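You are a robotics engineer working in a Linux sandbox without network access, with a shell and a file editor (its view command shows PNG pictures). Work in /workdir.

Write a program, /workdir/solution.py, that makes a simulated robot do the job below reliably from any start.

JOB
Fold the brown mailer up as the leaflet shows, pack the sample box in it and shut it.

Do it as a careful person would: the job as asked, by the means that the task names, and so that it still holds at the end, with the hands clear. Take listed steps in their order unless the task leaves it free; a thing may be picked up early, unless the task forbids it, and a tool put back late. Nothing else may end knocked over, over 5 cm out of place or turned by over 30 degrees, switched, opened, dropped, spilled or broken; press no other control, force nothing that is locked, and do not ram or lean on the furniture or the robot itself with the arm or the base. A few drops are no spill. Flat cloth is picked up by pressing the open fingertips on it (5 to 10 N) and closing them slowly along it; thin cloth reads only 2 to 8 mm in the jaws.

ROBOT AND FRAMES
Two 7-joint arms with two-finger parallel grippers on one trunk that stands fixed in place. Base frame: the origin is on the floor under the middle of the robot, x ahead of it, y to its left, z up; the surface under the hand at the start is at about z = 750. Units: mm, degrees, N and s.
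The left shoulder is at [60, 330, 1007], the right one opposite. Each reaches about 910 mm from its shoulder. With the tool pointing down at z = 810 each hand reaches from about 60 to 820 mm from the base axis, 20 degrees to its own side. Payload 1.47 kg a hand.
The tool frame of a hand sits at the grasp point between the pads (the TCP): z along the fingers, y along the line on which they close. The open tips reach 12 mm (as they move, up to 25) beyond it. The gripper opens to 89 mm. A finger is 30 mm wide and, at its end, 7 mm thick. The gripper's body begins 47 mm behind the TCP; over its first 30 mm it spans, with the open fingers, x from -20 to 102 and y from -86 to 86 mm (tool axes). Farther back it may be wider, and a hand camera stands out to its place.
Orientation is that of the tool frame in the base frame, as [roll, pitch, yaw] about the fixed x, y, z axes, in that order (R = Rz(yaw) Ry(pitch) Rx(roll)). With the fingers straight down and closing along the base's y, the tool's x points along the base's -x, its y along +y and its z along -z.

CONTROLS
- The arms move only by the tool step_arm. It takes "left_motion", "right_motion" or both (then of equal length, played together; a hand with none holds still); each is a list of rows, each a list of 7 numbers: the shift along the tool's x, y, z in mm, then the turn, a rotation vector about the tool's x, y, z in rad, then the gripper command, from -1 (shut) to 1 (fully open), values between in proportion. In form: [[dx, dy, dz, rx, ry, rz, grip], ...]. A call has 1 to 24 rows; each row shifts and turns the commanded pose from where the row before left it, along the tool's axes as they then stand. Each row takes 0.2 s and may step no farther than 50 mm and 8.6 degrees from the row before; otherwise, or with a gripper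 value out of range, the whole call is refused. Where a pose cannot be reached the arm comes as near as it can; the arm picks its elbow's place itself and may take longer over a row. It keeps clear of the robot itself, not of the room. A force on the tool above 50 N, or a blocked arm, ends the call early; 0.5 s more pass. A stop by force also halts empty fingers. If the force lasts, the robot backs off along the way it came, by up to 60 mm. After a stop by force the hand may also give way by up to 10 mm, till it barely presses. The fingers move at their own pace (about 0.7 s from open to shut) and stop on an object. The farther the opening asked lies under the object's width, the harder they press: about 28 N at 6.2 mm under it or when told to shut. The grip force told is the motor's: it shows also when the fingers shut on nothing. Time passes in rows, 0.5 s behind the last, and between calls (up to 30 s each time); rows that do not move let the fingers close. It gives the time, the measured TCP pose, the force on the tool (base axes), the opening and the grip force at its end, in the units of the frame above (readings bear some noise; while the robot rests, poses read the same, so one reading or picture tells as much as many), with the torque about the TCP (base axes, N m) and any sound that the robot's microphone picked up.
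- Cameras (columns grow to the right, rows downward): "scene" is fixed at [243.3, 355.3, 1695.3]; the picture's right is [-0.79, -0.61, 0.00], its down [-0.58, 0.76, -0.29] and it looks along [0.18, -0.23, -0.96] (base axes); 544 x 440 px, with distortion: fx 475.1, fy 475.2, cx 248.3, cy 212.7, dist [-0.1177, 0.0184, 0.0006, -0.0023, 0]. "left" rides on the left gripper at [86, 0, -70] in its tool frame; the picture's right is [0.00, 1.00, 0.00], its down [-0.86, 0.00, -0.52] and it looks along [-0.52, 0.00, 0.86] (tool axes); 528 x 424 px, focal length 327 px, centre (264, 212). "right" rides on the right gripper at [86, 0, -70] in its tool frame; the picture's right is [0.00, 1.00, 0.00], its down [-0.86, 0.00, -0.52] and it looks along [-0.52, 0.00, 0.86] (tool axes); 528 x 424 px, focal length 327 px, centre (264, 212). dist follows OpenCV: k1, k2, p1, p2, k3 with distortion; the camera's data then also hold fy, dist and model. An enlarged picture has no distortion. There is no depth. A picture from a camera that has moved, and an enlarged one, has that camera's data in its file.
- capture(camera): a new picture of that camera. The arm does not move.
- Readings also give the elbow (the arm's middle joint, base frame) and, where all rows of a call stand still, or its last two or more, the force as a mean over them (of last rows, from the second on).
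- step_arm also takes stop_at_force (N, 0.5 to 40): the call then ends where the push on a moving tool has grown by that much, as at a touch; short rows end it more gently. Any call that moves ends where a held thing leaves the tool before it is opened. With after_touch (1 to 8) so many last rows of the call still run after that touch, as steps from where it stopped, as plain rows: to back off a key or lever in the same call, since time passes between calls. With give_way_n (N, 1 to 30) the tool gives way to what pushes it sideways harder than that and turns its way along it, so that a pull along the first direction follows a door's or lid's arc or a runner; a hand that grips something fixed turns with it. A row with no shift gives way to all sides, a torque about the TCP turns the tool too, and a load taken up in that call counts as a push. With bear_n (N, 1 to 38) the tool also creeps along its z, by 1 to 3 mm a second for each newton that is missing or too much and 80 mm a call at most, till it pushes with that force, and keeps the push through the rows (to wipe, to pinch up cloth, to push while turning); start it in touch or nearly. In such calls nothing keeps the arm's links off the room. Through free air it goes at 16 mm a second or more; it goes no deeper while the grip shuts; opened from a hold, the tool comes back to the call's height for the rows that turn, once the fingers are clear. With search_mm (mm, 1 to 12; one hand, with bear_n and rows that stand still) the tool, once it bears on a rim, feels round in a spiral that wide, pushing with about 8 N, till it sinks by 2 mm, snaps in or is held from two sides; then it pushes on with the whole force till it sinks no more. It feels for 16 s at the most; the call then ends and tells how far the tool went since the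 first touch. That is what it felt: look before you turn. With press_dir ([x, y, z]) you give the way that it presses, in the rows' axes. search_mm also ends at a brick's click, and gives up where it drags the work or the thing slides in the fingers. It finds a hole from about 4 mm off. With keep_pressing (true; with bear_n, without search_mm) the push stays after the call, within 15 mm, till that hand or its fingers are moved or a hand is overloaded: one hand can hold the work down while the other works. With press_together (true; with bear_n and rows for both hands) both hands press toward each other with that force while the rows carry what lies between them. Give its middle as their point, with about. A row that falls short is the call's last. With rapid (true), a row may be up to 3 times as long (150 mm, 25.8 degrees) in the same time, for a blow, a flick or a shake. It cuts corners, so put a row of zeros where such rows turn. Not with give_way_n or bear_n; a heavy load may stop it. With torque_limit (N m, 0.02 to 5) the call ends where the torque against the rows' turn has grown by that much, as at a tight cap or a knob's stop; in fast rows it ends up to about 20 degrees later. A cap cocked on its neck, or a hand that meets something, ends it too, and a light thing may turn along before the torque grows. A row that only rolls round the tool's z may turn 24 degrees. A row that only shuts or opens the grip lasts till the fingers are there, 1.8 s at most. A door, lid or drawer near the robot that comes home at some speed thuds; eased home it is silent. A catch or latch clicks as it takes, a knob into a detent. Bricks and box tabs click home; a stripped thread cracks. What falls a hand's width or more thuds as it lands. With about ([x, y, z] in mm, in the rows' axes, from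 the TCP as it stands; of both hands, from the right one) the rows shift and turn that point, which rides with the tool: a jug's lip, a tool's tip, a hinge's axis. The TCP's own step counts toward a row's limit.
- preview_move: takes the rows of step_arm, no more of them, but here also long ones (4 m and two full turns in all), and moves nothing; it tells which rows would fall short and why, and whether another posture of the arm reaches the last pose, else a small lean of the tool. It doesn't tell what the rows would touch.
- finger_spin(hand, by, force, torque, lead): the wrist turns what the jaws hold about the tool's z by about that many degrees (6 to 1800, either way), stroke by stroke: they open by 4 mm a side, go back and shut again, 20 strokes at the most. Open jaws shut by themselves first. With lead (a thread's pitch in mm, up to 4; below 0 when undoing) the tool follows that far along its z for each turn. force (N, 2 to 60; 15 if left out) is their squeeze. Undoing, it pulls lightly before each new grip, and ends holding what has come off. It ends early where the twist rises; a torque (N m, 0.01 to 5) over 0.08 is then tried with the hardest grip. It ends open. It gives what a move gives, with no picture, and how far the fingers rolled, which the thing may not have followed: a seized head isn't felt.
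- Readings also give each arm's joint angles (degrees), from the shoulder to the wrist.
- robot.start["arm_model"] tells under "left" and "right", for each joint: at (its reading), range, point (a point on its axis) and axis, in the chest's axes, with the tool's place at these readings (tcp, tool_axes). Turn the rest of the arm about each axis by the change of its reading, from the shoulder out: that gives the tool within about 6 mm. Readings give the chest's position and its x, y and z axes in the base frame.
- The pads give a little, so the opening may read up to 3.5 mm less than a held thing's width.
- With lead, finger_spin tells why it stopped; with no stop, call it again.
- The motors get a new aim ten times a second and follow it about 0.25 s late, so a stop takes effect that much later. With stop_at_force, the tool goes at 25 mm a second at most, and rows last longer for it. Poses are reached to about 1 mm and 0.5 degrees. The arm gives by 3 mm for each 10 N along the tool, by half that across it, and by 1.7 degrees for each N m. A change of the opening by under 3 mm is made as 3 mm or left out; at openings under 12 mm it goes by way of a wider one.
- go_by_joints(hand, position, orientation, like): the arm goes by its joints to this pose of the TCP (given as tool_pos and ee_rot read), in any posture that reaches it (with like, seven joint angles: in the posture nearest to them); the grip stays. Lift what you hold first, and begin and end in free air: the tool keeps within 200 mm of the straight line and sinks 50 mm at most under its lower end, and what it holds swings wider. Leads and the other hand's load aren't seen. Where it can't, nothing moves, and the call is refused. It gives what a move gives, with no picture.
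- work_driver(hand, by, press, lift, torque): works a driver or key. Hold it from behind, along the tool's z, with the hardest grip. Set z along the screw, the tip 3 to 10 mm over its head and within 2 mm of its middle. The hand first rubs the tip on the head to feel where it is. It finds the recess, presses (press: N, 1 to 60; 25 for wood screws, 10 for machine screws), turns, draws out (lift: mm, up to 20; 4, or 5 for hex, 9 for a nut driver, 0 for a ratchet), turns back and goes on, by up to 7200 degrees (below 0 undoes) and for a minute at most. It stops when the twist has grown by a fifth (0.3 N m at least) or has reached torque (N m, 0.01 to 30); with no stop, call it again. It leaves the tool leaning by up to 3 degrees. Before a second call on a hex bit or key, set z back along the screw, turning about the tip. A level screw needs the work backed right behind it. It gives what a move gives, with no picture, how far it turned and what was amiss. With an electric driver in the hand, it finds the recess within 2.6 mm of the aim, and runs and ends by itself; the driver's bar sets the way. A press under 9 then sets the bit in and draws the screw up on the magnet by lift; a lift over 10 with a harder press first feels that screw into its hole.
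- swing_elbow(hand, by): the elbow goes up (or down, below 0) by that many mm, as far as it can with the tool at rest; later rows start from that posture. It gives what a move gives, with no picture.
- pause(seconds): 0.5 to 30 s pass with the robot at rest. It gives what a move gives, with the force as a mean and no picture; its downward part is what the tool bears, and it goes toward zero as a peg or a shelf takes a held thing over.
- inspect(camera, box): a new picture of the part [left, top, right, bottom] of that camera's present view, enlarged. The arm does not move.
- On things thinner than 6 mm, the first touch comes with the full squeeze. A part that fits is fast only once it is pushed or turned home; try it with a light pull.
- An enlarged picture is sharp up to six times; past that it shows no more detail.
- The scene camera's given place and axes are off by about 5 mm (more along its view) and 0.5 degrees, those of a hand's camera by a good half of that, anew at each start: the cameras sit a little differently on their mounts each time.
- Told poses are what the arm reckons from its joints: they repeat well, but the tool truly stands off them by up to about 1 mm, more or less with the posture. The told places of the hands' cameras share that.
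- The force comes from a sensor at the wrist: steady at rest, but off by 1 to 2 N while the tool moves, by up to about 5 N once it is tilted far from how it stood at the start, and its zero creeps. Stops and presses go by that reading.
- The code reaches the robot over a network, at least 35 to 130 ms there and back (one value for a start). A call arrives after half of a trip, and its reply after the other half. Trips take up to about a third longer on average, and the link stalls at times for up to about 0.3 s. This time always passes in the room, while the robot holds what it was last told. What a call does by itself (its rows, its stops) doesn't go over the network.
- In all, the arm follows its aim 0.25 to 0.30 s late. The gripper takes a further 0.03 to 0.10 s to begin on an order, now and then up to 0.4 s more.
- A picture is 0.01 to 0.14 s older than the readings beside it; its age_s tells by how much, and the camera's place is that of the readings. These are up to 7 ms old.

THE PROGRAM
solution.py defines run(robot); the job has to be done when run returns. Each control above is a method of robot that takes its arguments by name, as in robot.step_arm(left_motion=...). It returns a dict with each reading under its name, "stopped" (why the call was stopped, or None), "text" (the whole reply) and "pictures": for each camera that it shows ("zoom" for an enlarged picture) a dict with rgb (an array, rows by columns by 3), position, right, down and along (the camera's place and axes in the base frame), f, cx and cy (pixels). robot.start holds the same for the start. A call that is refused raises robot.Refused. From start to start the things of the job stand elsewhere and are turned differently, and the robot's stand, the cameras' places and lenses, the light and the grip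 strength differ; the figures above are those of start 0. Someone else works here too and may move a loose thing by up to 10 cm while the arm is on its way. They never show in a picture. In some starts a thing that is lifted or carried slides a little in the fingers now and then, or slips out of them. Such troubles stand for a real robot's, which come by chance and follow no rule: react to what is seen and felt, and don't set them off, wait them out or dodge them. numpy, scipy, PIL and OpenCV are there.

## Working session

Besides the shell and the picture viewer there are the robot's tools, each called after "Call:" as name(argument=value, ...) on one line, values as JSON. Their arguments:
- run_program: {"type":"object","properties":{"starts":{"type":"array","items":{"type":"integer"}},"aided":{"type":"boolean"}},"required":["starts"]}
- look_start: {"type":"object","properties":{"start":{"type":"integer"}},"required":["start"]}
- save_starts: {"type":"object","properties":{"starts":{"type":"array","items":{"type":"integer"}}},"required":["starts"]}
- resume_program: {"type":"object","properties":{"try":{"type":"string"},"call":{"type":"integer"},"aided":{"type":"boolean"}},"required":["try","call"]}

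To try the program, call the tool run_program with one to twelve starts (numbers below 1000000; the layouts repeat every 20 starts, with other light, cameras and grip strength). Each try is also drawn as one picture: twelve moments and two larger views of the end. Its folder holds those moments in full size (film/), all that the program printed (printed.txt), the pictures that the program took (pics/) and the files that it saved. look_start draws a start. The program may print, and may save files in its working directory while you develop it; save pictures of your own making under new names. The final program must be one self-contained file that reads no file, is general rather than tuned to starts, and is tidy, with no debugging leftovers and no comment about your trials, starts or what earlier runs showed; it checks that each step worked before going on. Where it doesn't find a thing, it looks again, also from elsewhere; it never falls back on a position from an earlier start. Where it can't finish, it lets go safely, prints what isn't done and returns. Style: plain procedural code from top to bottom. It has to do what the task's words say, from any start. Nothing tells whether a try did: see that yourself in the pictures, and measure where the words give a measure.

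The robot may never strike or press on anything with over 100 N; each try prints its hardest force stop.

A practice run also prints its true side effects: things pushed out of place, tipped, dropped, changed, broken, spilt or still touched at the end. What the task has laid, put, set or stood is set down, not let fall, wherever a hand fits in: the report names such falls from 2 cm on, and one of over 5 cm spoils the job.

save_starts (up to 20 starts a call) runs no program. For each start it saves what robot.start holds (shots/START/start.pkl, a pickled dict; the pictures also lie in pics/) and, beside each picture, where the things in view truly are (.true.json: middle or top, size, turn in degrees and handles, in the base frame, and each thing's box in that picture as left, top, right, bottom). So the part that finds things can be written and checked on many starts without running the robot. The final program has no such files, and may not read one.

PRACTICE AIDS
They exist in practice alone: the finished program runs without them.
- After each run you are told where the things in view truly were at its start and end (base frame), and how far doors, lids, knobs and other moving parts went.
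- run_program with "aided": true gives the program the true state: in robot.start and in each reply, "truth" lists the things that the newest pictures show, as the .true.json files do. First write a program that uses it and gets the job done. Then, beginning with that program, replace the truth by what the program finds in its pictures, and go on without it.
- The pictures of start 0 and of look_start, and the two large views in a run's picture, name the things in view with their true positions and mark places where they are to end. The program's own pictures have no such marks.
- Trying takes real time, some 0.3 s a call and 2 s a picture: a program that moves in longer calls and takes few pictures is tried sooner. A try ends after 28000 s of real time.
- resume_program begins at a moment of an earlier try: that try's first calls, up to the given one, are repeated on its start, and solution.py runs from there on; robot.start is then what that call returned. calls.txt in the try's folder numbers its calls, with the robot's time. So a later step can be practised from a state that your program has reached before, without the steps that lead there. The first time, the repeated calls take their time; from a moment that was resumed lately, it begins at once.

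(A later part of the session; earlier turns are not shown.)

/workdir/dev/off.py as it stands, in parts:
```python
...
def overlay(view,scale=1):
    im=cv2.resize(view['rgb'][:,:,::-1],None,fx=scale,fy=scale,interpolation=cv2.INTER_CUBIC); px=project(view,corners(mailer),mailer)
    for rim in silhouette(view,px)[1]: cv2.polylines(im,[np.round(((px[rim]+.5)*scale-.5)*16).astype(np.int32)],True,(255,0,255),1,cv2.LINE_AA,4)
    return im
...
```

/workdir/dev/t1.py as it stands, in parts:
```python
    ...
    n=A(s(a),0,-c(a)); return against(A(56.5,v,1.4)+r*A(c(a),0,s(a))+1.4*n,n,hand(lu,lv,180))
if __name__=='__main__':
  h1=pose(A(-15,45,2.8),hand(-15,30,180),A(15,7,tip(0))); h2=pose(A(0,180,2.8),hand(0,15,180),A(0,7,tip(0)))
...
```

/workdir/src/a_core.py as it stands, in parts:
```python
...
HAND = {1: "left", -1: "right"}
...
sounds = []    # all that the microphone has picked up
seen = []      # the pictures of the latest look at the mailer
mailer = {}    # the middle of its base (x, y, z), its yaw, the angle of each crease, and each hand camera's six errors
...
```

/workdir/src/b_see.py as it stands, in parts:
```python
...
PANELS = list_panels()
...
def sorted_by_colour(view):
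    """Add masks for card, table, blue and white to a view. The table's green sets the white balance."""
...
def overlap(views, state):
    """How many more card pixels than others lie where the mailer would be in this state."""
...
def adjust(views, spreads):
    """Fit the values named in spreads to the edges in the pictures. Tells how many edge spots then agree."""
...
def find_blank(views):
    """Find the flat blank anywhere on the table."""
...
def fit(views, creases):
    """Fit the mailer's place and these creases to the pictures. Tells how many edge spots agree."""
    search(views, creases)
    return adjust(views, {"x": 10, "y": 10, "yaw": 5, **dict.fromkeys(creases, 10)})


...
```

```bash
cd /workdir && sed -n 1085,1346p solution.py; cat dev/refit.py; cat dev/off.py
```

```text
    go(side, path[2], mm=2, rest=4)
    go(side, *path[3:], mm=5, degrees=4, rest=2)
    if width(side) > 36:
        raise Trouble("the inner wall is stuck on the ears")
    go(side, astride(side, 100, 12, 0, 24), astride(side, 99.7, 20, 0, 17), mm=1.2, rest=2)
    let_go(-side)


def press_tabs(side):
    """Pinch the double wall and bear down on it, which drives the tabs into their slots; then press its top level."""
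    go(side, astride(side, 95, 24, 0, 0), mm=1.5, rest=3)
    go(side, astride(side, 95, 11, 0, 0), mm=1, rest=3)
    go(side, astride(side, 95, 15, 0, 0), astride(side, 110, 15, 0, 30), rest=3)
    top = lambda z: on_mailer((-18, 94.7 * side, z), leaning(0, 0), 0)
    go(side, astride(side, 110, 70, 0, 30), mm=15)
    go(side, top(70), rest=3)
    go(side, top(59), mm=4)
    go(side, top(47), mm=1, rest=2)
    go(side, top(70), mm=4)


def lock_side(side):
    roll_side(side)
    press_tabs(side)


# ---------------------------------------------------------------- the lid

LID_HINGE = vec(57.5, 0, 54.9)
LID = 109.5


def fold_wing(side):
    """Fold a wing of the upright lid so far in that it springs back to just inside the side wall."""
    hold(-side, -27, -18 * side, -7, 16)
    keys = ((-30, 36, 5, 42), (0, 34, 0, 42), (50, 36, -12, 35), (75, 38, -20, 30),
            (90, 38, -24, 28), (125, 38, -24, 25), (160, 39, -24, 22), (172, 39, -24, 22))
    path = [behind_ear(side, 1, *key, hinge=(59, 87, 102 if key[0] > 80 else 92)) for key in keys]
    approach(side, path, back=90)
    go(side, *path[1:], mm=8, rest=2)
    wait(25)
    go(side, *path[-2:2:-1], mm=4)
    go(side, drawn_back(path[3], 90), mm=20)
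    let_go(-side)


def forward(angle):
    """The direction that leans from upright toward the mailer's front by this angle."""
    return vec(-sin(angle), 0, cos(angle))


def crosswise(lean):
    """A tool that leans toward the mailer's front and closes along its depth."""
    z, x = -forward(lean), vec(0, 1, 0)
    return np.column_stack([x, np.cross(z, x), z])


def on_tuck_flap(lid, flap, opening, radius=18):
    """The fingers round the tuck flap, when it and the lid are folded by these angles."""
    point = LID_HINGE + LID * forward(lid) + radius * forward(lid + flap)
    return on_mailer(point, crosswise(lid + flap), opening)


def fold_tuck_flap():
    """Fold the tuck flap over and bend the lid back, out of the sample box's way."""
    hold(1, -56.5, 45, 0, 45, 20, 54.6)
    arc = [on_tuck_flap(-2 - 68 * part, 110 * part, 0) for part in np.linspace(0, 1, 8)]
    approach(-1, [on_tuck_flap(-2, 0, 60), *arc], back=45)
    set_opening(-1, 0)
    go(-1, *arc, mm=6, rest=2)
    wait(10)
    go(-1, on_tuck_flap(-55, 88, 0), on_tuck_flap(-40, 65, 0), mm=6)
    set_opening(-1, 40)
    go(-1, on_tuck_flap(-40, 65, 40, 90), mm=15)
    let_go(1)


def shows_sample(point):
    """Whether all the latest pictures show the sample box's colours at a point of the mailer's frame."""
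    points = from_mailer(point)[None, None]
    return all(sampled(view["blue"] | view["white"], project(view, points, mailer)) > 0.5 for view in seen)


def sample_on_wall():
    """Where the sample box stands out above the right wall, if it has slipped and leans there."""
    spots = [(u, v) for u in range(-60, 50, 3) for v in range(-112, -59, 3) if shows_sample((u, v, 66))]
    return tuple(np.mean(spots, axis=0)) if len(spots) > 30 else None


def take_off_wall(u, v):
    """Pinch the leaning sample box above the wall and lay it flat on the table."""
    slope = 1 if shows_sample((u, -125, 45)) else -1    # 1 if its low end is outside
    held = lambda v, z, lean=0: on_mailer((u, v, z), leaning(0, lean * slope, -90 * slope), 44)
    path = [held(v, 130), held(-280, 130), held(-280, 65, 42)]
    approach(-1, [(*held(v, 59)[:2], 68), *path], up=70)
    carry_sample(path)


def pack_sample():
    """Lay the sample box in the middle of the mailer, carrying it as low as the side wall allows."""
    on_wall = sample_on_wall()
    if on_wall:
        take_off_wall(*on_wall)
    sample, _ = locate_sample()
    held = lambda point, opening=44: with_sample(from_mailer(point), mailer["yaw"] + 90, opening)
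    points = ((-20, -190, 15), (-20, -190, 75), (-20, -70, 75), (-2, -55, 75), (-2, 0, 70), (-2, 0, CARD + 12))
    path = [held(point) for point in points]
    v = in_mailer(vec(*sample[0], 0))[1]
    if abs(v) > 90:
        reach_sample(sample, path)
    else:    # it has slipped into the mailer, where the fingers have room only half way between the walls
        path = path[-1:]
        approach(-1, [held((-3, v, CARD + 3), 72), *path], up=70)
    carry_sample(path)


def on_lid(lid, lean, opening, back=20):
    """The rear finger's tip on the lid, this far from the tuck flap."""
    point = LID_HINGE + (LID - back) * forward(lid) + CARD / 2 * forward(lid - 90)
    if lid < 0:
        point = LID_HINGE + LID * forward(lid) + vec(CARD / 2, 0, -back)
    return on_mailer(point, crosswise(lean), opening, 0, opening / 2)


def astride_lid(lid, flap, radius=30):
    """The rear finger on the lid, the front one on the tuck flap."""
    rear = -20 * forward(lid) + CARD / 2 * forward(lid - 90)
    front = radius * forward(lid + flap) + CARD / 2 * forward(lid + flap - 90)
    span = rear - front
    return on_lid(lid, np.degrees(np.arctan2(span[2], span[0])), np.linalg.norm(span))


def closing_path():
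    """Bring the lid over, squeeze the tuck flap in behind the front wall, and go on with the lid alone."""
    over = ((-52, 0, 80, -8), (-36, 0, 80, 13), (-18, 0, 80, 16), (0, 0, 80), (20, 0, 80), (38, -5, 80, 17),
            (54, -10, 80, 16), (54, -10, 44, 16))
    tuck = ((54, 75), (54, 95), (55, 114), (63, 114), (71, 112))
    return [on_lid(*key) for key in over] + [astride_lid(*key) for key in tuck] + [on_lid(73, 30, 46), on_lid(80, 20, 52)]


def shut_lid():
    """Close the lid and hold it down till its crease has set."""
    hold(1, -10, 114.9, 0, 50, 16, 32.6, 24)    # the upper finger bears on the side wall, the lower one is outside it
    path = closing_path()
    approach(-1, path, up=70)
    for pose in path:
        go(-1, pose, mm=6, degrees=5, rest=2)
    let_go(1)
    go(-1, on_lid(85, 10, 52), on_lid(94, 10, 52), mm=2, rest=2)
    wait(20)
    go(-1, shifted(-1, (0, 0, 20)), mm=2)
    go(-1, shifted(-1, (0, 0, 80)))


# ---------------------------------------------------------------- the job

def achieve(what, step, expected, done, stand=stand_back, in_full=False):
    """Do a step and look at the result, till it is done. The creases should then stand at the expected angles.

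    With in_full, a step that was broken off is done again, however the result looks.
    """
    for _ in range(4):
        counts = True
        try:
            step()
        except Trouble as trouble:
            recover(trouble)
            counts = not in_full
        look(expected, stand)
        if counts and done():
            return
    raise Trouble(f"could not {what}")


def fold_walls():
    achieve("crease the back wall", crease_back_wall, {"base": 43, "back wall": 0}, lambda: mailer["base"] > 30)
    achieve("crease the front wall", crease_front_wall, {"base": 43, "back wall": 0, "front wall": 25},
            lambda: mailer["front wall"] > 12)
    achieve("tip the blank onto its base", tip_onto_base, {"base": 0, "back wall": 43, "front wall": 25},
            lambda: mailer["base"] < 6)
    mailer["base"] = 0
    front_up = {"back wall": 38, "front wall": 90, "left front ear": -26, "right front ear": -26}
    achieve("fold the front wall up", fold_front_wall, front_up, lambda: mailer["front wall"] > 75)
    back_up = {"back wall": 94, "left back ear": -36, "right back ear": -36, "front wall": 88}
    achieve("fold the back wall up", fold_back_wall, back_up, lambda: mailer["back wall"] > 86)


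def fold_all_ears():
    for side, hand in HAND.items():
        ears = {hand + " back ear": 96, hand + " front ear": 96}
        achieve(f"fold the {hand} ears in", lambda: fold_ears(side), {"back wall": 88, **ears},
                lambda: min(mailer[name] for name in ears) > 60)
    mailer["front wall"] = 82    # the ears have drawn it in; the pictures cannot tell how far
    achieve("set the walls upright", set_walls, {"back wall": 88},
            lambda: mailer["front wall"] > 85 and 85.5 < mailer["back wall"] < 89.5)


def raise_sides():
    for side, hand in HAND.items():
        raised = {hand + " outer wall": 51, hand + " wall top": 43, hand + " inner wall": 17}
        achieve(f"raise the {hand} side", lambda: raise_side(side), {"back wall": 88, **raised},
                lambda: mailer[hand + " outer wall"] > 35)


def lock_sides():
    for side, hand in HAND.items():
        sounds.clear()
        rolled = {hand + " outer wall": 90, hand + " wall top": 90, hand + " inner wall": 90}
        achieve(f"lock the {hand} side", lambda: lock_side(side), {"back wall": 88, **rolled},
                lambda: mailer[hand + " outer wall"] > 80 and "click" in sounds, in_full=True)


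def fold_lid():
    for side, hand in HAND.items():
        achieve(f"fold the {hand} wing in", lambda: fold_wing(side), {hand + " wing": 100, "lid": 0},
                lambda: mailer[hand + " wing"] > 84)
    achieve("fold the tuck flap over", fold_tuck_flap, {"lid": -36, "tuck flap": 62},
            lambda: mailer["tuck flap"] > 45 and mailer["lid"] < -20)


def sample_inside():
    """Whether the latest pictures show the sample box on the base, clear of where the wings and the tuck flap go."""
    sample = find_sample(seen, origin()[:2], CARD)
    if not sample or sample_on_wall():
        return False
    u, v, _ = np.abs(in_mailer(vec(*sample[0], 0)))
    along, across = abs(cos(sample[1] - mailer["yaw"])), abs(sin(sample[1] - mailer["yaw"]))
    return u + 55 * along + 26 * across < 51 and v + 55 * across + 26 * along < 87


def pack():
    achieve("put the sample box in", pack_sample, {}, sample_inside, in_full=True)


def shut():
    achieve("shut the lid", shut_lid, {"lid": 90, "tuck flap": 90},
            lambda: min(mailer["lid"], mailer["tuck flap"]) > 80, stand_low)
    for side in HAND:
        stand_back(side)


STAGES = (("set the sample box aside", park_sample), ("square up the blank", place_blank), ("fold the walls up", fold_walls),
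          ("fold the ears in", fold_all_ears), ("raise the sides", raise_sides), ("lock the sides", lock_sides),
          ("fold the wings and the tuck flap", fold_lid), ("pack the sample box", pack), ("shut the mailer", shut))


def run(robot):
    global machine
    machine = robot
    noted(robot.start)
    holding.clear()
    aim.update({side: (*measured(side), width(side)) for side in HAND})
    mailer.clear()
    mailer.update(dict.fromkeys(PANELS, 0.0), x=0, y=0, z=TABLE_HEIGHT, yaw=0)
    for number, (_, stage) in enumerate(STAGES):
        try:
            stage()
        except (Trouble, robot.Refused) as trouble:
            recover(trouble)
            print("Not done:", ", ".join(what for what, _ in STAGES[number:]))
            return
    print("The mailer is folded, packed and shut.")
# usage: python dev/refit.py 'glob of run dirs' : refit all saved looks with the present code
import sys
exec(open('/workdir/dev/off.py').read())
for d in sorted(glob.glob('/workdir/runs/'+sys.argv[1])):
    out=[]
    for f in sorted(glob.glob(d+'/look*.pkl')):
        L=pickle.load(open(f,'rb')); V=[sorted_by_colour(v) for v in L['views']]; mailer.clear(); mailer.update(L['mailer']); T=L['truth']; t=T['brown mailer']
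        if L['expected'] is None:
            if len(V)==2:
                ok=find_blank(V); s=find_sample(V); out.append(f"[{ok and 'ok'} room {room_ahead(V,-150,150):.0f},{room_ahead(V,min(mailer['y'],0)-150,max(mailer['y'],0)+150):.0f}{'' if s else ' nosample'}]")
            continue
        mailer.update(L['expected']); n=fit(V,L['expected']); e=in_mailer(vec(*t['centre']))
        bad=[f"{k}={mailer[k]:.0f}/{T[k]['now']:.0f}" for k in L['expected'] if k in L['fresh'] and abs(mailer[k]-T[k]['now'])>(1.5 if k=='back wall' else 4)]
        out.append(f"{f[-6:-4]}:{e[0]:.1f},{e[1]:.1f},{wrap(t['yaw']+90-mailer['yaw']):.1f} "+' '.join(bad)+('' if L['expected'] else ' in=%s'%(find_sample(V,origin()[:2],CARD) is not None)))
    print(d[14:],' | '.join(out))
# offline access to the sources
import glob,pickle,time
for f in sorted(glob.glob('/workdir/src/*.py')): exec(open(f).read())
np.set_printoptions(precision=1,suppress=True,linewidth=200)
_d=pickle.load(open('/workdir/shots/10/start.pkl','rb')); last.update(_d); import types; machine=types.SimpleNamespace(start=_d)
def trace(*a): pass
def report(side,path,tag=''):
    t=time.time(); c,q=posture_for(side,[overhead(side, path[0]),*path])
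    if q is None: print(tag,'NONE'); return
    T=[q]
    for p in split(overhead(side, path[0]),path,40,10): T.append(solve(side,T[-1],p,8))
    T=np.array(T); print(tag,'cost %.0f'%c,'min',T.min(0).round().astype(int),'max',T.max(0).round().astype(int),'%.1fs'%(time.time()-t))
import sys; sys.path.insert(0,'/workdir/dev'); import coll
def local():
    mailer.update(x=0,y=0,z=0,yaw=0)
def chk(p,ang,lim=5,skip=()): return coll.check(p[:2],p[2],ang,lim=lim,skip=skip)
def gap(a,b): return round(coll.between(a[:2],a[2],b[:2],b[2]))
mailer.update(dict.fromkeys(PANELS,0.0),x=420,y=0,z=750,yaw=0)
def truth_of(i):
    import json
    T={}
    for c in ('scene','left','right'):
        t=json.load(open(f'/workdir/shots/{i}/pics/000_{c}.true.json')); t=t if isinstance(t,list) else t['things']
        T.update({x['name']:x for x in t})
    return T
def overlay(view,scale=1):
    im=cv2.resize(view['rgb'][:,:,::-1],None,fx=scale,fy=scale,interpolation=cv2.INTER_CUBIC); px=project(view,corners(mailer),mailer)
    for rim in silhouette(view,px)[1]: cv2.polylines(im,[np.round(((px[rim]+.5)*scale-.5)*16).astype(np.int32)],True,(255,0,255),1,cv2.LINE_AA,4)
    return im
def keep(*a): pass
def compare(*a): pass
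```

```bash
cd /workdir && ls runs/092_start125 runs/092_start125/pics | head -120; cat runs/092_start125/pics/688_left.json; cat runs/092_start125/printed.txt; cat dev/at; cat dev/aid.py; cat dev/mk; cat dev/packed.py
```

```text
runs/092_start125:
calls.txt
film
film.png
pics
printed.txt
solution.py

runs/092_start125/pics:
000_left.json
000_left.png
000_right.json
000_right.png
000_scene.json
000_scene.png
009_left.json
009_left.png
010_right.json
010_right.png
015_left.json
015_left.png
016_right.json
016_right.png
021_right.json
021_right.png
041_left.json
041_left.png
042_right.json
042_right.png
046_left.json
046_left.png
047_right.json
047_right.png
052_left.json
052_left.png
053_right.json
053_right.png
098_left.json
098_left.png
099_right.json
099_right.png
138_left.json
138_left.png
139_right.json
139_right.png
146_left.json
146_left.png
149_left.json
149_left.png
152_left.json
152_left.png
157_right.json
157_right.png
161_right.json
161_right.png
164_right.json
164_right.png
208_left.json
208_left.png
209_right.json
209_right.png
234_left.json
234_left.png
235_right.json
235_right.png
249_left.json
249_left.png
250_right.json
250_right.png
290_left.json
290_left.png
292_right.json
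292_right.png
324_left.json
324_left.png
325_right.json
325_right.png
364_left.json
364_left.png
365_right.json
365_right.png
405_left.json
405_left.png
406_right.json
406_right.png
439_left.json
439_left.png
440_right.json
440_right.png
484_left.json
484_left.png
485_right.json
485_right.png
529_left.json
529_left.png
530_right.json
530_right.png
564_left.json
564_left.png
565_right.json
565_right.png
599_left.json
599_left.png
600_right.json
600_right.png
629_left.json
629_left.png
630_right.json
630_right.png
658_left.json
658_left.png
659_right.json
659_right.png
688_left.json
688_left.png
689_right.json
689_right.png
717_left.json
717_left.png
718_right.json
{"position": [245.0, 227.7, 1131.4], "right": [-0.2672, 0.7362, -0.6218], "down": [0.8946, 0.4294, 0.124], "along": [0.3583, -0.5231, -0.7733], "f": 326.6, "cx": 264.0, "cy": 212.0, "age_s": 0.023}The mailer is folded, packed and shut.
#!/usr/bin/env python
# usage: dev/at RUN  -> call number of each look
import sys,glob,pickle
d=sorted(glob.glob('/workdir/runs/'+sys.argv[1]+'*'),key=len)[0]
C=[l.split() for l in open(d+'/calls.txt') if l[0].isdigit()]
print(d,*[f"{f[-6:-4]}:{max([0]+[int(c[0]) for c in C if float(c[1])<=pickle.load(open(f,'rb'))[0]+.05])}" for f in sorted(glob.glob(d+'/state*.pkl'))])
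import builtins
np.set_printoptions(precision=1,suppress=True,linewidth=200)
TRUTH={}
SHORT={'front wall':'F','back wall':'B','lid':'Lid','tuck flap':'T'}
for s_,c_ in (('left','l'),('right','r')):
    for n_,k_ in (('outer wall','O'),('wall top','W'),('inner wall','I'),('front ear','FE'),('back ear','BE'),('wing','G')): SHORT[s_+' '+n_]=c_+k_
FRESH=[]
_noted=noted
def noted(reply):
    if reply.get('truth'):
        FRESH[:]=[t['name'].replace('brown mailer ','').replace('lid wing','wing') for t in reply['truth']]
        for t in reply['truth']: TRUTH[t['name'].replace('brown mailer ','').replace('lid wing','wing')]=t
    for l in reply.get('text','').split('\n'):
        if l and not l.startswith(('time_s','left_','right_','chest','left joints allow','right joints allow','stopped','stops so far','taken','picture','truth','scene','left','right','zoom')): log('   ~',l[:150])
    if 'left_joint angles' in reply:
        with open('joints.txt','a') as f: builtins.print(reply['time_s'],*[' '.join('%.0f'%x for x in reply[h+k])+' |' for h in ('left','right') for k in ('_tool_pos','_joint angles','_elbow')],file=f)
    return _noted(reply)
def log(*a):
    with open('log.txt','a') as f: builtins.print(*[round(float(x),1) if isinstance(x,(float,np.floating)) else x for x in a],file=f)
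SHOW=set()
def trace(*a):
    if a[0]=='stop':
        if 'as much as was asked' not in str(a[1]): log('  !',str(a[1])[:170])
        return
    t=TRUTH.get('brown mailer'); s=''
    if t:
        d=in_mailer(vec(*t['centre']))
        s=f"d{d[0]:.0f},{d[1]:.0f},{d[2]-1:.0f},{wrap(t['yaw']+90-mailer['yaw']):.0f}{' tilt%d'%t['tilt'] if t['tilt'] else ''}|"+' '.join(f"{v}={TRUTH[k]['now']:.0f}" for k,v in SHORT.items() if k in FRESH and abs(TRUTH[k]['now'])>=1 and (not SHOW or v in SHOW))
    f=' '.join(HAND[h][0].upper()+','.join('%.1f'%x for x in force(h)) for h in (1,-1) if np.linalg.norm(force(h))>.8)
    log('%.0fs'%last['time_s'],*a,s+'|'+f)
def true_pose():
    t=TRUTH['brown mailer']; mailer.update(x=t['centre'][0],y=t['centre'][1],z=750,yaw=wrap(t['yaw']+90)); mailer.update({k:TRUTH[k]['now'] for k in PANELS if k in TRUTH})
def snap(cam): return noted(robot.capture(camera=cam))['pictures'][cam]
def begin(r):
    global robot,machine
    robot=machine=r; noted(r.start); mailer.update(dict.fromkeys(PANELS,0.0),x=420,y=0,z=750,yaw=0)
    import pickle; r.start.setdefault('arm_model',pickle.load(open('/workdir/shots/10/start.pkl','rb'))['arm_model'])
    if 'left_tool_pos' not in r.start: wait(.5)
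    for s in (1,-1): aim[s]=(*measured(s), 0 if width(s)<2 else width(s))
KEPT=[0]
def keep(views,expected=None):
    import pickle
    KEPT[0]+=1
    with open('look%02d.pkl'%KEPT[0],'wb') as f: pickle.dump(dict(views=[{k:v for k,v in w.items() if k in('rgb','position','right','down','along','f','cx','cy','side')} for w in views],expected=expected,mailer=dict(mailer),truth=dict(TRUTH),fresh=list(FRESH),time=last['time_s']),f)
def restore(run):
    import pickle,glob
    S=[pickle.load(open(f,'rb')) for f in sorted(glob.glob(f'/workdir/runs/{run}/state*.pkl'))]
    S=[x for x in S if x[0]<=last['time_s']+1]; mailer.update(S[-1][1]); log('restored',S[-1][0],last['time_s'])
    for s in (1,-1): aim[s]=(*aim[s][:2],88)
    with open('state00.pkl','wb') as f: pickle.dump(S[-1],f)
def compare(count):
    import pickle
    with open('state%02d.pkl'%KEPT[0],'wb') as f: pickle.dump((last['time_s'],dict(mailer)),f)
    t=TRUTH.get('brown mailer'); s=''
    if t:
        d=in_mailer(vec(*t['centre'])); s=f"d{d[0]:.1f},{d[1]:.1f},{d[2]-1:.1f},{wrap(t['yaw']+90-mailer['yaw']):.1f} "
    log('%.0fs look%02d'%(last['time_s'],KEPT[0]),count,s+' '.join(f"{v}={mailer[k]:.0f}"+(f"/{TRUTH[k]['now']:.0f}" if k in FRESH else '') for k,v in SHORT.items() if abs(mailer[k])>2.5 or k in FRESH and abs(TRUTH[k]['now'])>2.5))
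do_job=run
#!/bin/bash
# usage: dev/mk < body-of-run   (builds a dev solution.py)
cd /workdir; { cat src/a_core.py src/b_*.py src/c_*.py src/d_*.py src/e_*.py 2>/dev/null; cat dev/aid.py; echo "def run(r):"; echo "    begin(r)"; echo "    try:"; sed 's/^/        /'; echo "    except Trouble as e: log('TROUBLE',e); trace('end')"; } > solution.py; python -m py_compile solution.py
import sys,glob,os
from PIL import Image, ImageDraw
runs=sorted(glob.glob(f'runs/{sys.argv[1]}_start*'))
W,H=264,212
sheet=Image.new('RGB',(W*5,H*2*((len(runs)+4)//5)))
for i,r in enumerate(runs):
    p=sorted(glob.glob(r+'/pics/*_left.png'))
    for k,f in enumerate((p[-2],p[-1])):
        im=Image.open(f).convert('RGB').crop((132,90,396,302)) if k==0 else Image.open(f).convert('RGB').resize((W,H))
        ImageDraw.Draw(im).text((3,3),r[-3:]+' '+os.path.basename(f),fill='yellow')
        sheet.paste(im,(W*(i%5),H*(2*(i//5)+k)))
sheet.save('dev/packed.png')
```

```bash
cd /workdir && sed -n 800,1085p solution.py; ls runs/092_start125/pics | grep png | tail -22 | tr '\n' ' '
```

```text
                     for side, grip in grips.items()}, **options)

    def squeeze(place):
        return np.mean([(force(side) - at_rest[side]) @ vec(cos(place[2] + end), sin(place[2] + end), 0)
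                        for side, (end, _) in grips.items()])

    move([(places[0], 15)])
    at_rest = {side: force(side) for side in grips}
    move([(places[0], gap) for gap in np.linspace(12, 0, 6)])
    gap = 0
    while len(grips) == 2 and squeeze(places[0]) < 1.5 and gap > -3.5:
        gap -= 0.7
        move([(places[0], gap)])
    for first in range(0, len(places), 6):
        stretch = places[first:first + 6]
        move([(place, gap) for place in stretch], stop_at_force=12)
        for side in grips:
            table[side] += 0.5 * (force(side)[2] - at_rest[side][2] > 2)
            level[side] += 0.7 * (table[side] + 1.4 - height(side))
        if len(grips) == 2:
            gap += np.clip(0.25 * (squeeze(stretch[-1]) - 3), -0.6, 0.6)
            if gap < -4.5:
                raise Trouble("the blank is not between the fingers")
    for lift in (0, 15, 55, 100):
        move([(places[-1], 6)], lift)
    mailer["z"] += np.mean(list(table.values()))


def choose_place(table_edge, foot):
    """The x at which the blank is to lie and by how much it may be off, and the x at which there is room to turn it."""
    room = lambda right, left: foot[(MAP[0, :, 1] > right) & (MAP[0, :, 1] < left)].min()
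    nearest, farthest = table_edge + 127, room(-100, 100) - 277
    slack = np.clip((farthest - nearest) / 2, 5, 9)
    goal_x = max(min(420, farthest - slack), nearest + slack)
    return goal_x, slack, min(goal_x + TURNING_POINT, room(min(mailer["y"], 0) - 150, max(mailer["y"], 0) + 150) - 245)


def place_blank():
    """Bring the blank squarely in front of the robot, its lid pointing away."""
    misses, from_afar = 0, survey(1)
    for _ in range(12):
        views = survey(misses)
        if not find_blank(views):
            misses += 1
            continue
        table_edge = MAP[mapped(views, "table").sum(axis=1) > 30, 0, 0].min()
        foot = leaflet_foot(views + from_afar, table_edge)
        goal_x, slack, turning_x = choose_place(table_edge, foot)
        start = vec(*from_mailer((TURNING_POINT, 0, 0))[:2], wrap(mailer["yaw"]))
        try:
            if abs(mailer["x"] - goal_x) < slack and abs(mailer["y"]) < 25 and abs(wrap(mailer["yaw"])) < 5:
                calibrate()
                return
            slide_blank(*plan_stroke(list_strokes(start, turning_x, goal_x + TURNING_POINT), table_edge, foot))
        except Trouble as trouble:
            recover(trouble)
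    raise Trouble("the blank could not be brought in front of the robot")


# ---------------------------------------------------------------- folding

# The keys of a stroke are its stations, each given as the arguments of the function that turns it into a waypoint.

FRONT = dict(bearing=180, aside=50, opening=60, camera=180, table=0)    # how the right hand meets the front edge


def edge_pose(flap, lead, lift, out, height, lean):
    """Both fingers' narrow sides at a flap's edge, one of them `lead` ahead of the other and `lift` above it."""
    outward = vec(cos(flap["bearing"]), sin(flap["bearing"]), 0)
    along = np.cross(vec(0, 0, 1), outward)
    span = flap["opening"] + 7
    across = unit(along * np.sqrt(span ** 2 - lead ** 2 - lift ** 2) - outward * lead + vec(0, 0, lift))
    z = -outward * sin(lean) - vec(0, 0, cos(lean))
    z = unit(z - across * (z @ across))
    x = np.cross(across, z)
    x *= np.sign(x @ vec(cos(flap["camera"]), sin(flap["camera"]), 0))
    point = outward * (flap["hinge"] + out) + along * flap["aside"] + vec(0, 0, flap["table"] + height)
    return on_mailer(point, np.column_stack([x, np.cross(z, x), z]), flap["opening"], -15 * np.sign(x @ outward))


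def on_arc(flap, angle, radius, lean, below=0.0):
    """The fingers' tips on a flap's outer face, this far from its crease, when it stands at this angle."""
    out = radius * cos(angle) + CARD / 2 * sin(angle) - below * sin(lean)
    height = radius * sin(angle) + CARD / 2 * (1 - cos(angle)) - below * cos(lean)
    return edge_pose(flap, 0, 0, out, height, lean)


def get_under(side, flap, holder, rest_of_path=()):
    """Get the fingers under a flat flap: one lifts its edge by friction, the other takes it over from lower down."""
    edge, bite = flap["length"], flap["bite"]
    outward = vec(cos(flap["bearing"]), sin(flap["bearing"]), 0)
    approach(side, [edge_pose(flap, 3, -1, edge + 9, 4, -2), *rest_of_path], up=60)
    touch_down(side)
    hold(-side, *holder)
    x = -15 * np.sign(aim[side][1][:, 0] @ turn("z", mailer["yaw"]) @ outward)
    flap["table"] = in_mailer(fingertip(side, x))[2] - 0.7
    go(side, edge_pose(flap, 3, -1, edge + 1.5 - bite, 0.5, -2), mm=2, rest=2)
    go(side, edge_pose(flap, 3, 7, edge + 1 - bite, 4.5, -2),
       edge_pose(flap, -2.5, 7, edge + 1 - bite, 4.5, -2),
       edge_pose(flap, -2.5, 0, edge + 1 - bite, 1, -2),
       edge_pose(flap, 0, 0, edge - bite, 1, -2), mm=2, degrees=3, rest=2)


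def against(point, normal, rotation, opening=0):
    """The fingertips' foremost corner on a face of the mailer, given by a point and its outward normal."""
    local = rotation.T @ normal
    return on_mailer(point, rotation, opening, -15 * np.sign(local[0]), -(opening / 2 + 7) * np.sign(local[1]))


def crease_back_wall():
    """Break the back wall's crease by raising the base. The blank afterwards rests on its lid, the base aslant."""
    flap = dict(FRONT, hinge=-56.5, length=166.2, bite=6.0)
    get_under(-1, flap, (98, 45, 22, 20, 26, CARD, 0, 90))
    for angle, radius in ((4, 161), (8, 162), (15, 163), (25, 165), (35, 166), (45, 166), (60, 166), (75, 166), (88, 166)):
        go(-1, on_arc(flap, angle, radius, -2, min(angle, 12)), mm=8, rest=2)
    wait(5)
    go(-1, *[on_arc(flap, angle, 166, -2, 12) for angle in (75, 60, 45, 35)], mm=8, rest=2)
    go(-1, shifted(-1, (-10, 0, 0)), shifted(-1, (-10, 0, 100)))
    let_go(1)


def over_base(tilt, gap):
    """Shut fingers just above the middle of the base, when it is tilted by this angle."""
    normal = vec(sin(tilt), 0, cos(tilt))
    point = vec(56.5, 0, CARD / 2) + 70 * vec(-cos(tilt), 0, sin(tilt)) + (CARD / 2 + gap) * normal
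    return against(point, normal, leaning(tilt - 10, 20, 0))


def crease_front_wall():
    """Break the front wall's crease, the left fingers backing the tilted base."""
    tilt = mailer["base"]
    flap = dict(FRONT, aside=0, hinge=113 * cos(tilt) - 56.5, table=113 * sin(tilt))
    keys = ((tilt - 10, 66), (tilt, 53), (60, 52), (80, 54), (100, 56), (115, 56))
    path = [on_arc(flap, angle, radius, -2, 14) for angle, radius in keys]
    approach(-1, path, up=60)
    approach(1, [over_base(tilt, 1)], back=60)
    go(-1, *path[1:], mm=3, rest=2)
    wait(5)
    go(-1, *path[-2::-1], mm=5)
    go(-1, shifted(-1, (0, -70, 60)))
    go(1, drawn_back(aim[1], 80), mm=10)


def tip_onto_base():
    """Press the base down onto the table, which lifts the lid."""
    path = [over_base(tilt, 3) for tilt in np.linspace(mailer["base"] + 4, 0, 6)]
    approach(1, path, back=60)
    go(1, *path, mm=3, rest=2)
    let_go(1)


def fold_front_wall():
    """Fold the front wall so far over that it springs back to upright."""
    flap = dict(FRONT, hinge=56.5)
    keys = ((8, 62), (10, 48), (25, 47), (35, 47), (50, 47), (70, 49))
    path = [on_arc(flap, angle, radius, -2, 6) for angle, radius in keys]
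    path += [on_arc(flap, angle, 44, 0) for angle in (90, 100, 110, 120, 130, 140, 155)]
    approach(-1, path, up=60)
    hold(1, 22, 45, 0, 30)
    go(-1, *path[1:-1], mm=5, rest=2)
    insist(-1, path[-1])
    wait(25)
    go(-1, *[on_arc(flap, angle, 44, 0) for angle in range(150, 79, -10)], mm=8)
    go(-1, shifted(-1, (-10, 0, 0)), shifted(-1, (-10, 0, 100)))
    let_go(1)


def behind_lid(angle, radius, v, forward, left):
    """Shut fingers on the outer face of the back wall and the lid, when these stand at this angle."""
    normal = vec(sin(angle), 0, -cos(angle))
    point = vec(56.5, v, CARD / 2) + radius * vec(cos(angle), 0, sin(angle)) + CARD / 2 * normal
    return against(point, normal, leaning(forward, left))


def fold_back_wall():
    """Fold the back wall so far over that it springs back to upright."""
    keys = ((20, 176, -135, -15, -52), (20, 176, -66, -15, -52), (45, 178, -62, 0, -55), (70, 180, -58, 5, -55),
            (90, 180, -55, 15, -50), (105, 160, -45, 25, -38), (120, 110, -35, 25, -22), (132, 44, -30, 24, -10),
            (140, 44, -30, 15, 0), (150, 44, -30, 15, 0))
    path = [behind_lid(*key) for key in keys]
    hold(1, 0, 180, 0, 15)
    approach(-1, path, up=60)
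    go(-1, *path[1:-1], mm=15)
    insist(-1, path[-1])
    wait(25)
    go(-1, *path[-2:2:-1], behind_lid(65, 190, -120, 5, -55), mm=15)
    let_go(1)


def behind_ear(side, end, angle, radius, forward, outward, hinge=(57.5, 94.5, 6)):
    """Shut fingers, low down, on the outer face of an ear (end: -1 front, 1 back) that is folded by this angle."""
    normal = vec(end * cos(angle), side * sin(angle), 0)
    along = vec(-end * sin(angle), side * cos(angle), 0)
    point = vec(hinge[0] * end, hinge[1] * side, 0) + radius * along + CARD / 2 * normal
    position, rotation, opening = against(point, normal, leaning(forward, side * outward))
    lowest = min((position + rotation @ vec(x, y, tip(0)))[2] for x in (-15, 15) for y in (-7, 7))
    return position + vec(0, 0, mailer["z"] + hinge[2] - lowest), rotation, opening


def fold_ear(side, end):
    """Fold an ear so far in that it springs back to a right angle."""
    if end > 0:
        keys = ((-45, 45, 0, 42), (0, 40, 0, 40), (50, 40, -12, 35), (75, 40, -20, 25),
                (90, 40, -24, 18), (125, 40, -22, 8), (162, 42, -22, 0))
    else:
        keys = ((-45, 42, -5, 10), (0, 40, -5, 10), (45, 42, -5, 10), (75, 48, 0, 10),
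                (105, 28, 0, 5), (125, 33, 0, 0), (140, 40, 0, 0), (162, 42, 2, 0))
    path = [behind_ear(side, end, *key) for key in keys]
    clear = path[0][0] + turn("z", mailer["yaw"]) @ vec(25 * end, 0, 0), *path[0][1:]
    approach(side, [clear, *path], back=110)
    go(side, *path, mm=8, rest=2)
    wait(10)
    go(side, *path[-2:2:-1], mm=8)
    go(side, drawn_back(path[3], 110), mm=20)


def fold_ears(side):
    hold(-side, 0, -180 * side, 0, 15)
    if mailer[HAND[side] + " back ear"] < 60:
        fold_ear(side, 1)
    fold_ear(side, -1)
    let_go(-side)


def before_lid(angle):
    """Shut fingers on the lid's inner face, when the back wall stands at this angle."""
    normal = vec(-sin(angle), 0, cos(angle))
    point = vec(56.5, -40, CARD / 2) + 185 * vec(cos(angle), 0, sin(angle)) + CARD / 2 * normal
    return against(point, normal, leaning(-25, -10))


def set_walls():
    """Ease the front wall upright, and the back wall to just short of it, so that the sides pass the ears and the wings."""
    front = [on_mailer((u, -40, 35), leaning(0, 0), 0, -15) for u in (-85, -56)]
    if mailer["back wall"] < 87.5:
        back = [behind_lid(angle, 185, -40, 0, -10) for angle in (mailer["back wall"] - 8, 88)]
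    else:
        back = [before_lid(angle) for angle in (mailer["back wall"] + 8, 88)]
    hold(1, 0, 180, 0, 15)
    for start, end in (front, back):
        approach(-1, [start, end], up=50)
        go(-1, end, mm=6, rest=3)
        go(-1, start, mm=6)
    let_go(1)
    mailer["front wall"] = 90


def over_side(side, angle, radius, lean):
    """Shut fingers on the inner wall, bent over the upright outer wall by this angle."""
    normal = vec(0, side * cos(angle), sin(angle))
    point = vec(-20, 96 * side, 57) + radius * vec(0, -side * sin(angle), cos(angle)) + 3 * normal
    return against(point + vec(7, 0, 0), normal + vec(-1e-3, 0, 0), leaning(0, side * lean, -90 * side))


def astride(side, v, z, lean, opening):
    """Open fingers across a side wall, the outer one's tip at (v, z)."""
    return on_mailer((-18, side * v, z), leaning(0, side * lean), opening, 0, side * opening / 2)


def raise_side(side):
    """Raise a side wall and bend its inner wall over; let go, it stays half way up."""
    flap = dict(bearing=90 * side, hinge=98, length=114.7, aside=0, opening=53, camera=-90 * side, table=0, bite=4.0)
    keys = ((5, 46, 30), (30, 48, 30), (55, 48, 30), (70, 24, 32), (90, 34, 32), (110, 36, 32))
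    bend = [over_side(side, *key) for key in keys]
    get_under(side, flap, (-32, -15 * side, -3, 20), [on_arc(flap, 30, 113, 38), bend[1], bend[-1]])
    for key in ((4, 111, 0, 7), (8, 112, 15, 10), (15, 113, 30, 12), (30, 113, 38, 15), (50, 100, 38, 0)):
        go(side, on_arc(flap, *key), mm=5, degrees=4)
    flap.update(opening=0, aside=20 * side)
    for key in ((65, 85, 35), (80, 80, 30), (92, 85, 30)):
        go(side, on_arc(flap, *key), mm=8)
    go(side, *bend, mm=8, rest=2)
    wait(15)
    go(side, *bend[-2:0:-1], over_side(side, 0, 48, 30), mm=8)
    go(side, shifted(side, (0, 50 * side, 10)), mm=8)
    let_go(-side)


def roll_side(side):
    """Turn the inner wall down over the ears, lifting it at the end so that its tabs pass over the base."""
    keys = ((128, 25, 55, 86), (100, 41, 55, 86), (100, 40, 55, 54), (100, 37, 42, 50),
            (100, 32, 30, 47), (100, 25, 15, 42), (100, 14, 5, 36), (100, 8, 0, 30))
    path = [astride(side, *key) for key in keys]
    hold(-side, -32, -15 * side, -3, 20, 18)
    approach(side, path, back=70)
    go(side, path[1], mm=5, rest=2)
    go(side, path[2], mm=2, rest=4)
530_right.png 564_left.png 565_right.png 599_left.png 600_right.png 629_left.png 630_right.png 658_left.png 659_right.png 688_left.png 689_right.png 717_left.png 718_right.png 747_left.png 748_right.png 754_left.png 755_right.png 759_right.png 779_left.png 780_right.png 823_left.png 824_right.png 
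```

```bash
cd /workdir && cat > dev/replay.py <<'EOF'
# replay the looks of an unaided run from its saved pictures
import sys, json, os
exec(open('/workdir/dev/off.py').read())
from PIL import Image
def load(f):
    v={k:(np.array(x) if isinstance(x,list) else x) for k,x in json.load(open(f[:-4]+'.json')).items()}
    v['rgb']=np.array(Image.open(f).convert('RGB')); v['side']=1 if 'left' in os.path.basename(f) else -1; v['n']=os.path.basename(f)[:3]
    return sorted_by_colour(v)
def start_replay(d):
    F=[f for f in sorted(glob.glob(d+'/pics/*.png')) if not os.path.basename(f).startswith('000')]
    S=''.join('L' if 'left' in os.path.basename(f) else 'R' for f in F)
    i=S.index('LLLRRR')
    mailer.clear(); mailer.update(dict.fromkeys(PANELS,0.0),x=0,y=0,z=750,yaw=0)
    find_blank([load(f) for f in F[i-2:i]])
    V=[load(f) for f in F[i:i+6]]
    mounts = {(side, axis): 3 if axis < 3 else 0.4 for side in HAND for axis in range(6)}
    adjust(V, {"x": 10, "y": 10, "yaw": 5, **mounts}); adjust(V[2::3], mounts)
    return F[i+6:]
LOG=[]
def replay(d,verbose=True):
    Q=start_replay(d)
    g=globals()
    def achieve(what, step, expected, done, stand=None, in_full=False):
        for _ in range(4):
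            if what.startswith('set the walls'): mailer['front wall']=90
            sounds.append('click')
            V=[load(Q.pop(0)),load(Q.pop(0))]; seen[:]=V
            mailer.update(expected); before=dict(mailer); n=fit(V,expected); ok=done()
            LOG.append(dict(run=d,what=what,views=V,before=before,after=dict(mailer),expected=expected,ok=ok))
            if verbose: print(V[0]['n'],what,n,'%.1f %.1f %.1f'%(mailer['x'],mailer['y'],mailer['yaw']),{k:round(float(mailer[k])) for k in expected},ok)
            if ok: return
    g['achieve']=achieve
    for s in (fold_walls,fold_all_ears,raise_sides,lock_sides,fold_lid): s()
if __name__=='__main__':
    replay('/workdir/runs/'+sys.argv[1])
    ims=[]
    for L in [L for L in LOG if 'tuck' in L['what']]:
        mailer.update(L['after']); ims.append(np.hstack([overlay(v) for v in L['views']]))
    cv2.imwrite('/workdir/dev/replay.png',np.vstack(ims))
EOF
python dev/replay.py 092_start125
```

```text
208 crease the back wall 340 372.5 -1.8 0.5 {'base': 45, 'back wall': 0} True
234 crease the front wall 438 375.9 -1.9 0.4 {'base': 44, 'back wall': 0, 'front wall': 26} True
249 tip the blank onto its base 377 373.4 -2.0 0.5 {'base': 0, 'back wall': 42, 'front wall': 37} True
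290 fold the front wall up 427 374.0 -2.2 0.7 {'back wall': 42, 'front wall': 92, 'left front ear': -29, 'right front ear': -29} True
324 fold the back wall up 456 373.8 -2.1 0.6 {'back wall': 94, 'left back ear': -30, 'right back ear': -29, 'front wall': 90} True
364 fold the left ears in 461 373.5 -1.7 0.5 {'back wall': 87, 'left back ear': 95, 'left front ear': 96} True
405 fold the right ears in 444 373.6 -2.0 0.5 {'back wall': 86, 'right back ear': 94, 'right front ear': 96} True
439 set the walls upright 450 373.8 -1.9 0.6 {'back wall': 88} True
484 raise the left side 450 374.1 -1.8 0.6 {'back wall': 88, 'left outer wall': 51, 'left wall top': 45, 'left inner wall': 15} True
529 raise the right side 444 374.1 -1.9 0.7 {'back wall': 88, 'right outer wall': 50, 'right wall top': 45, 'right inner wall': 16} True
564 lock the left side 426 375.1 -3.1 0.8 {'back wall': 88, 'left outer wall': 89, 'left wall top': 90, 'left inner wall': 90} True
599 lock the right side 463 375.7 -2.6 0.6 {'back wall': 89, 'right outer wall': 89, 'right wall top': 90, 'right inner wall': 90} True
629 fold the left wing in 468 376.0 -2.1 0.6 {'left wing': 100, 'lid': -2} True
658 fold the right wing in 475 376.4 -2.3 0.6 {'right wing': 98, 'lid': -2} True
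688 fold the tuck flap over 421 376.4 -2.7 0.6 {'lid': -38, 'tuck flap': 12} False
717 fold the tuck flap over 452 376.6 -2.7 0.6 {'lid': -38, 'tuck flap': 51} True
```

View /workdir/dev/replay.png

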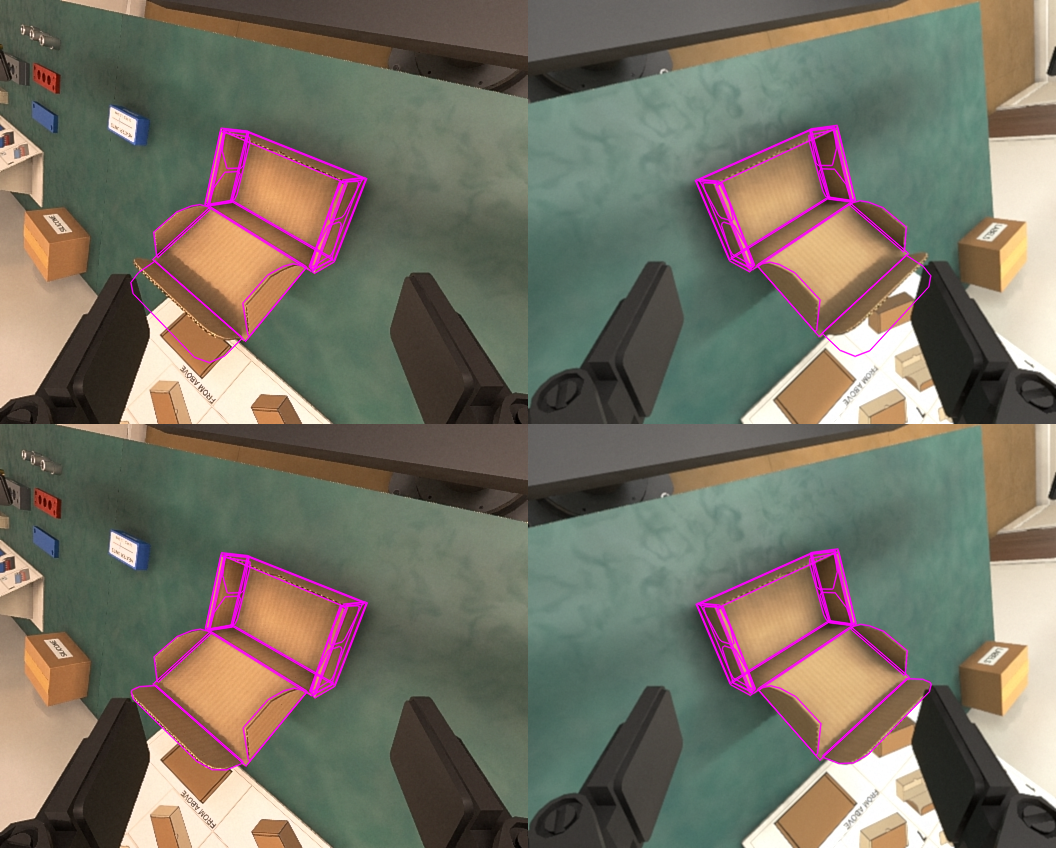

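```bash
cd /workdir && nproc && cat > dev/replay_all.py <<'EOF'
import sys
__name__='x'
exec(open('/workdir/dev/replay.py').read())
d=sys.argv[1]
try: replay(d,False)
except Exception as e: print(d,'ERR',repr(e))
for L in LOG:
    L['views']=[{k:v for k,v in w.items() if k in('rgb','position','right','down','along','f','cx','cy','side','n')} for w in L['views']]
pickle.dump(LOG,open('/workdir/dev/rp/'+os.path.basename(d)+'.pkl','wb'))
EOF
mkdir -p dev/rp; time (ls -d runs/086_* runs/091_* runs/092_* | OMP_NUM_THREADS=1 xargs -P 4 -n 1 python dev/replay_all.py)
python - <<'EOF'
import pickle,glob,collections
import numpy as np
A=collections.defaultdict(list)
for f in sorted(glob.glob('/workdir/dev/rp/*.pkl')):
    for L in pickle.load(open(f,'rb')):
        for k in L['expected']: A[L['what'],k].append(round(float(L['after'][k])))
        if not L['ok']: print(f[-16:],L['what'],{k:round(float(L['after'][k]),1) for k in L['expected']})
for k,v in A.items(): print(k,len(v),min(v),int(np.median(v)),max(v), v if 'tuck' in k[0] or k[1].endswith('wing') else '')
EOF
```

```text
2
092_start125.pkl fold the tuck flap over {'lid': -37.7, 'tuck flap': 12.4}
('crease the back wall', 'base') 32 44 45 45 
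('crease the back wall', 'back wall') 32 0 0 0 
('crease the front wall', 'base') 32 44 44 45 
('crease the front wall', 'back wall') 32 0 0 0 
('crease the front wall', 'front wall') 32 25 40 43 
('tip the blank onto its base', 'base') 32 0 0 0 
('tip the blank onto its base', 'back wall') 32 41 42 42 
('tip the blank onto its base', 'front wall') 32 34 36 37 
('fold the front wall up', 'back wall') 32 41 41 42 
('fold the front wall up', 'front wall') 32 89 92 95 
('fold the front wall up', 'left front ear') 32 -37 -31 -24 
('fold the front wall up', 'right front ear') 32 -37 -31 -24 
('fold the back wall up', 'back wall') 32 93 95 97 
('fold the back wall up', 'left back ear') 32 -36 -33 -27 
('fold the back wall up', 'right back ear') 32 -36 -32 -27 
('fold the back wall up', 'front wall') 32 87 89 91 
('fold the left ears in', 'back wall') 32 86 88 89 
('fold the left ears in', 'left back ear') 32 91 94 97 
('fold the left ears in', 'left front ear') 32 96 96 96 
('fold the right ears in', 'back wall') 32 85 87 88 
('fold the right ears in', 'right back ear') 32 92 94 98 
('fold the right ears in', 'right front ear') 32 96 96 96 
('set the walls upright', 'back wall') 32 88 88 89 
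('raise the left side', 'back wall') 32 88 88 88 
('raise the left side', 'left outer wall') 32 49 50 51 
('raise the left side', 'left wall top') 32 41 45 48 
('raise the left side', 'left inner wall') 32 13 17 22 
('raise the right side', 'back wall') 32 88 88 88 
('raise the right side', 'right outer wall') 32 48 50 51 
('raise the right side', 'right wall top') 32 44 46 52 
('raise the right side', 'right inner wall') 32 9 15 18 
('lock the left side', 'back wall') 32 88 88 89 
('lock the left side', 'left outer wall') 32 88 89 90 
('lock the left side', 'left wall top') 32 90 90 98 
('lock the left side', 'left inner wall') 32 89 90 90 
('lock the right side', 'back wall') 32 89 89 90 
('lock the right side', 'right outer wall') 32 88 89 91 
('lock the right side', 'right wall top') 32 90 90 94 
('lock the right side', 'right inner wall') 32 90 90 93 
('fold the left wing in', 'left wing') 32 96 99 101 [97, 97, 100, 101, 100, 99, 99, 98, 99, 99, 99, 97, 97, 98, 98, 99, 99, 98, 99, 97, 99, 96, 100, 97, 100, 101, 97, 99, 100, 99, 98, 99]
('fold the left wing in', 'lid') 32 -2 -2 -2 
('fold the right wing in', 'right wing') 32 97 99 101 [99, 98, 98, 98, 98, 99, 98, 99, 97, 97, 99, 100, 99, 99, 100, 100, 98, 99, 100, 99, 99, 101, 98, 99, 99, 98, 100, 101, 100, 98, 99, 99]
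('fold the right wing in', 'lid') 32 -2 -2 -2 
('fold the tuck flap over', 'lid') 33 -38 -37 -36 [-38, -36, -37, -36, -36, -38, -38, -36, -37, -36, -36, -37, -38, -38, -38, -37, -37, -37, -37, -36, -37, -38, -38, -38, -38, -38, -37, -38, -38, -38, -37, -37, -37]
('fold the tuck flap over', 'tuck flap') 33 12 63 64 [63, 63, 63, 62, 63, 64, 64, 63, 63, 62, 64, 63, 63, 64, 63, 63, 62, 63, 63, 63, 63, 63, 12, 51, 63, 64, 63, 63, 63, 63, 63, 63, 63]
real	1m52.674s
user	3m33.055s
sys	0m8.924s
```

```bash
cd /workdir && cat > dev/t1.py <<'EOF'
exec(open('/workdir/dev/off.py').read())
L=[L for L in pickle.load(open('dev/rp/092_start125.pkl','rb')) if 'tuck' in L['what']]
rowsi=[]
for l in L:
    V=[sorted_by_colour(v) for v in l['views']]
    ims=[]
    for v in V:
        m=np.zeros(v['rgb'].shape,np.uint8); m[v['card']]=(40,120,200); m[v['table']]=(0,110,0); m[v['white']]=255; m[v['blue']]=(255,0,0); ims.append(m)
    rowsi.append(np.hstack(ims))
    mailer.clear(); mailer.update(l['after'])
    print([ (a,overlap(V,{**mailer,'tuck flap':a})) for a in range(-6,100,8)])
    mailer.clear(); mailer.update(l['before'])
    n=adjust(V,{"x": 10, "y": 10, "yaw": 5, **dict.fromkeys(l['expected'], 10)}); print('no search',n,{k:round(mailer[k]) for k in l['expected']})
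print(V[0]['rgb'][375,185],V[0]['rgb'][330,150])
cv2.imwrite('dev/replay.png',np.vstack(rowsi))
EOF
python dev/t1.py
```

```text
[(-6, np.int64(53692)), (2, np.int64(53712)), (10, np.int64(53747)), (18, np.int64(53755)), (26, np.int64(53691)), (34, np.int64(53550)), (42, np.int64(53395)), (50, np.int64(53333)), (58, np.int64(53418)), (66, np.int64(53213)), (74, np.int64(51657)), (82, np.int64(50222)), (90, np.int64(49660)), (98, np.int64(49614))]
no search 463 {'lid': -38, 'tuck flap': 63}
[(-6, np.int64(55559)), (2, np.int64(55688)), (10, np.int64(55760)), (18, np.int64(55819)), (26, np.int64(55822)), (34, np.int64(55769)), (42, np.int64(55718)), (50, np.int64(55638)), (58, np.int64(54527)), (66, np.int64(53055)), (74, np.int64(51633)), (82, np.int64(50230)), (90, np.int64(49694)), (98, np.int64(49686))]
no search 451 {'lid': -38, 'tuck flap': -309}
[217 187 160] [250 227 206]
```

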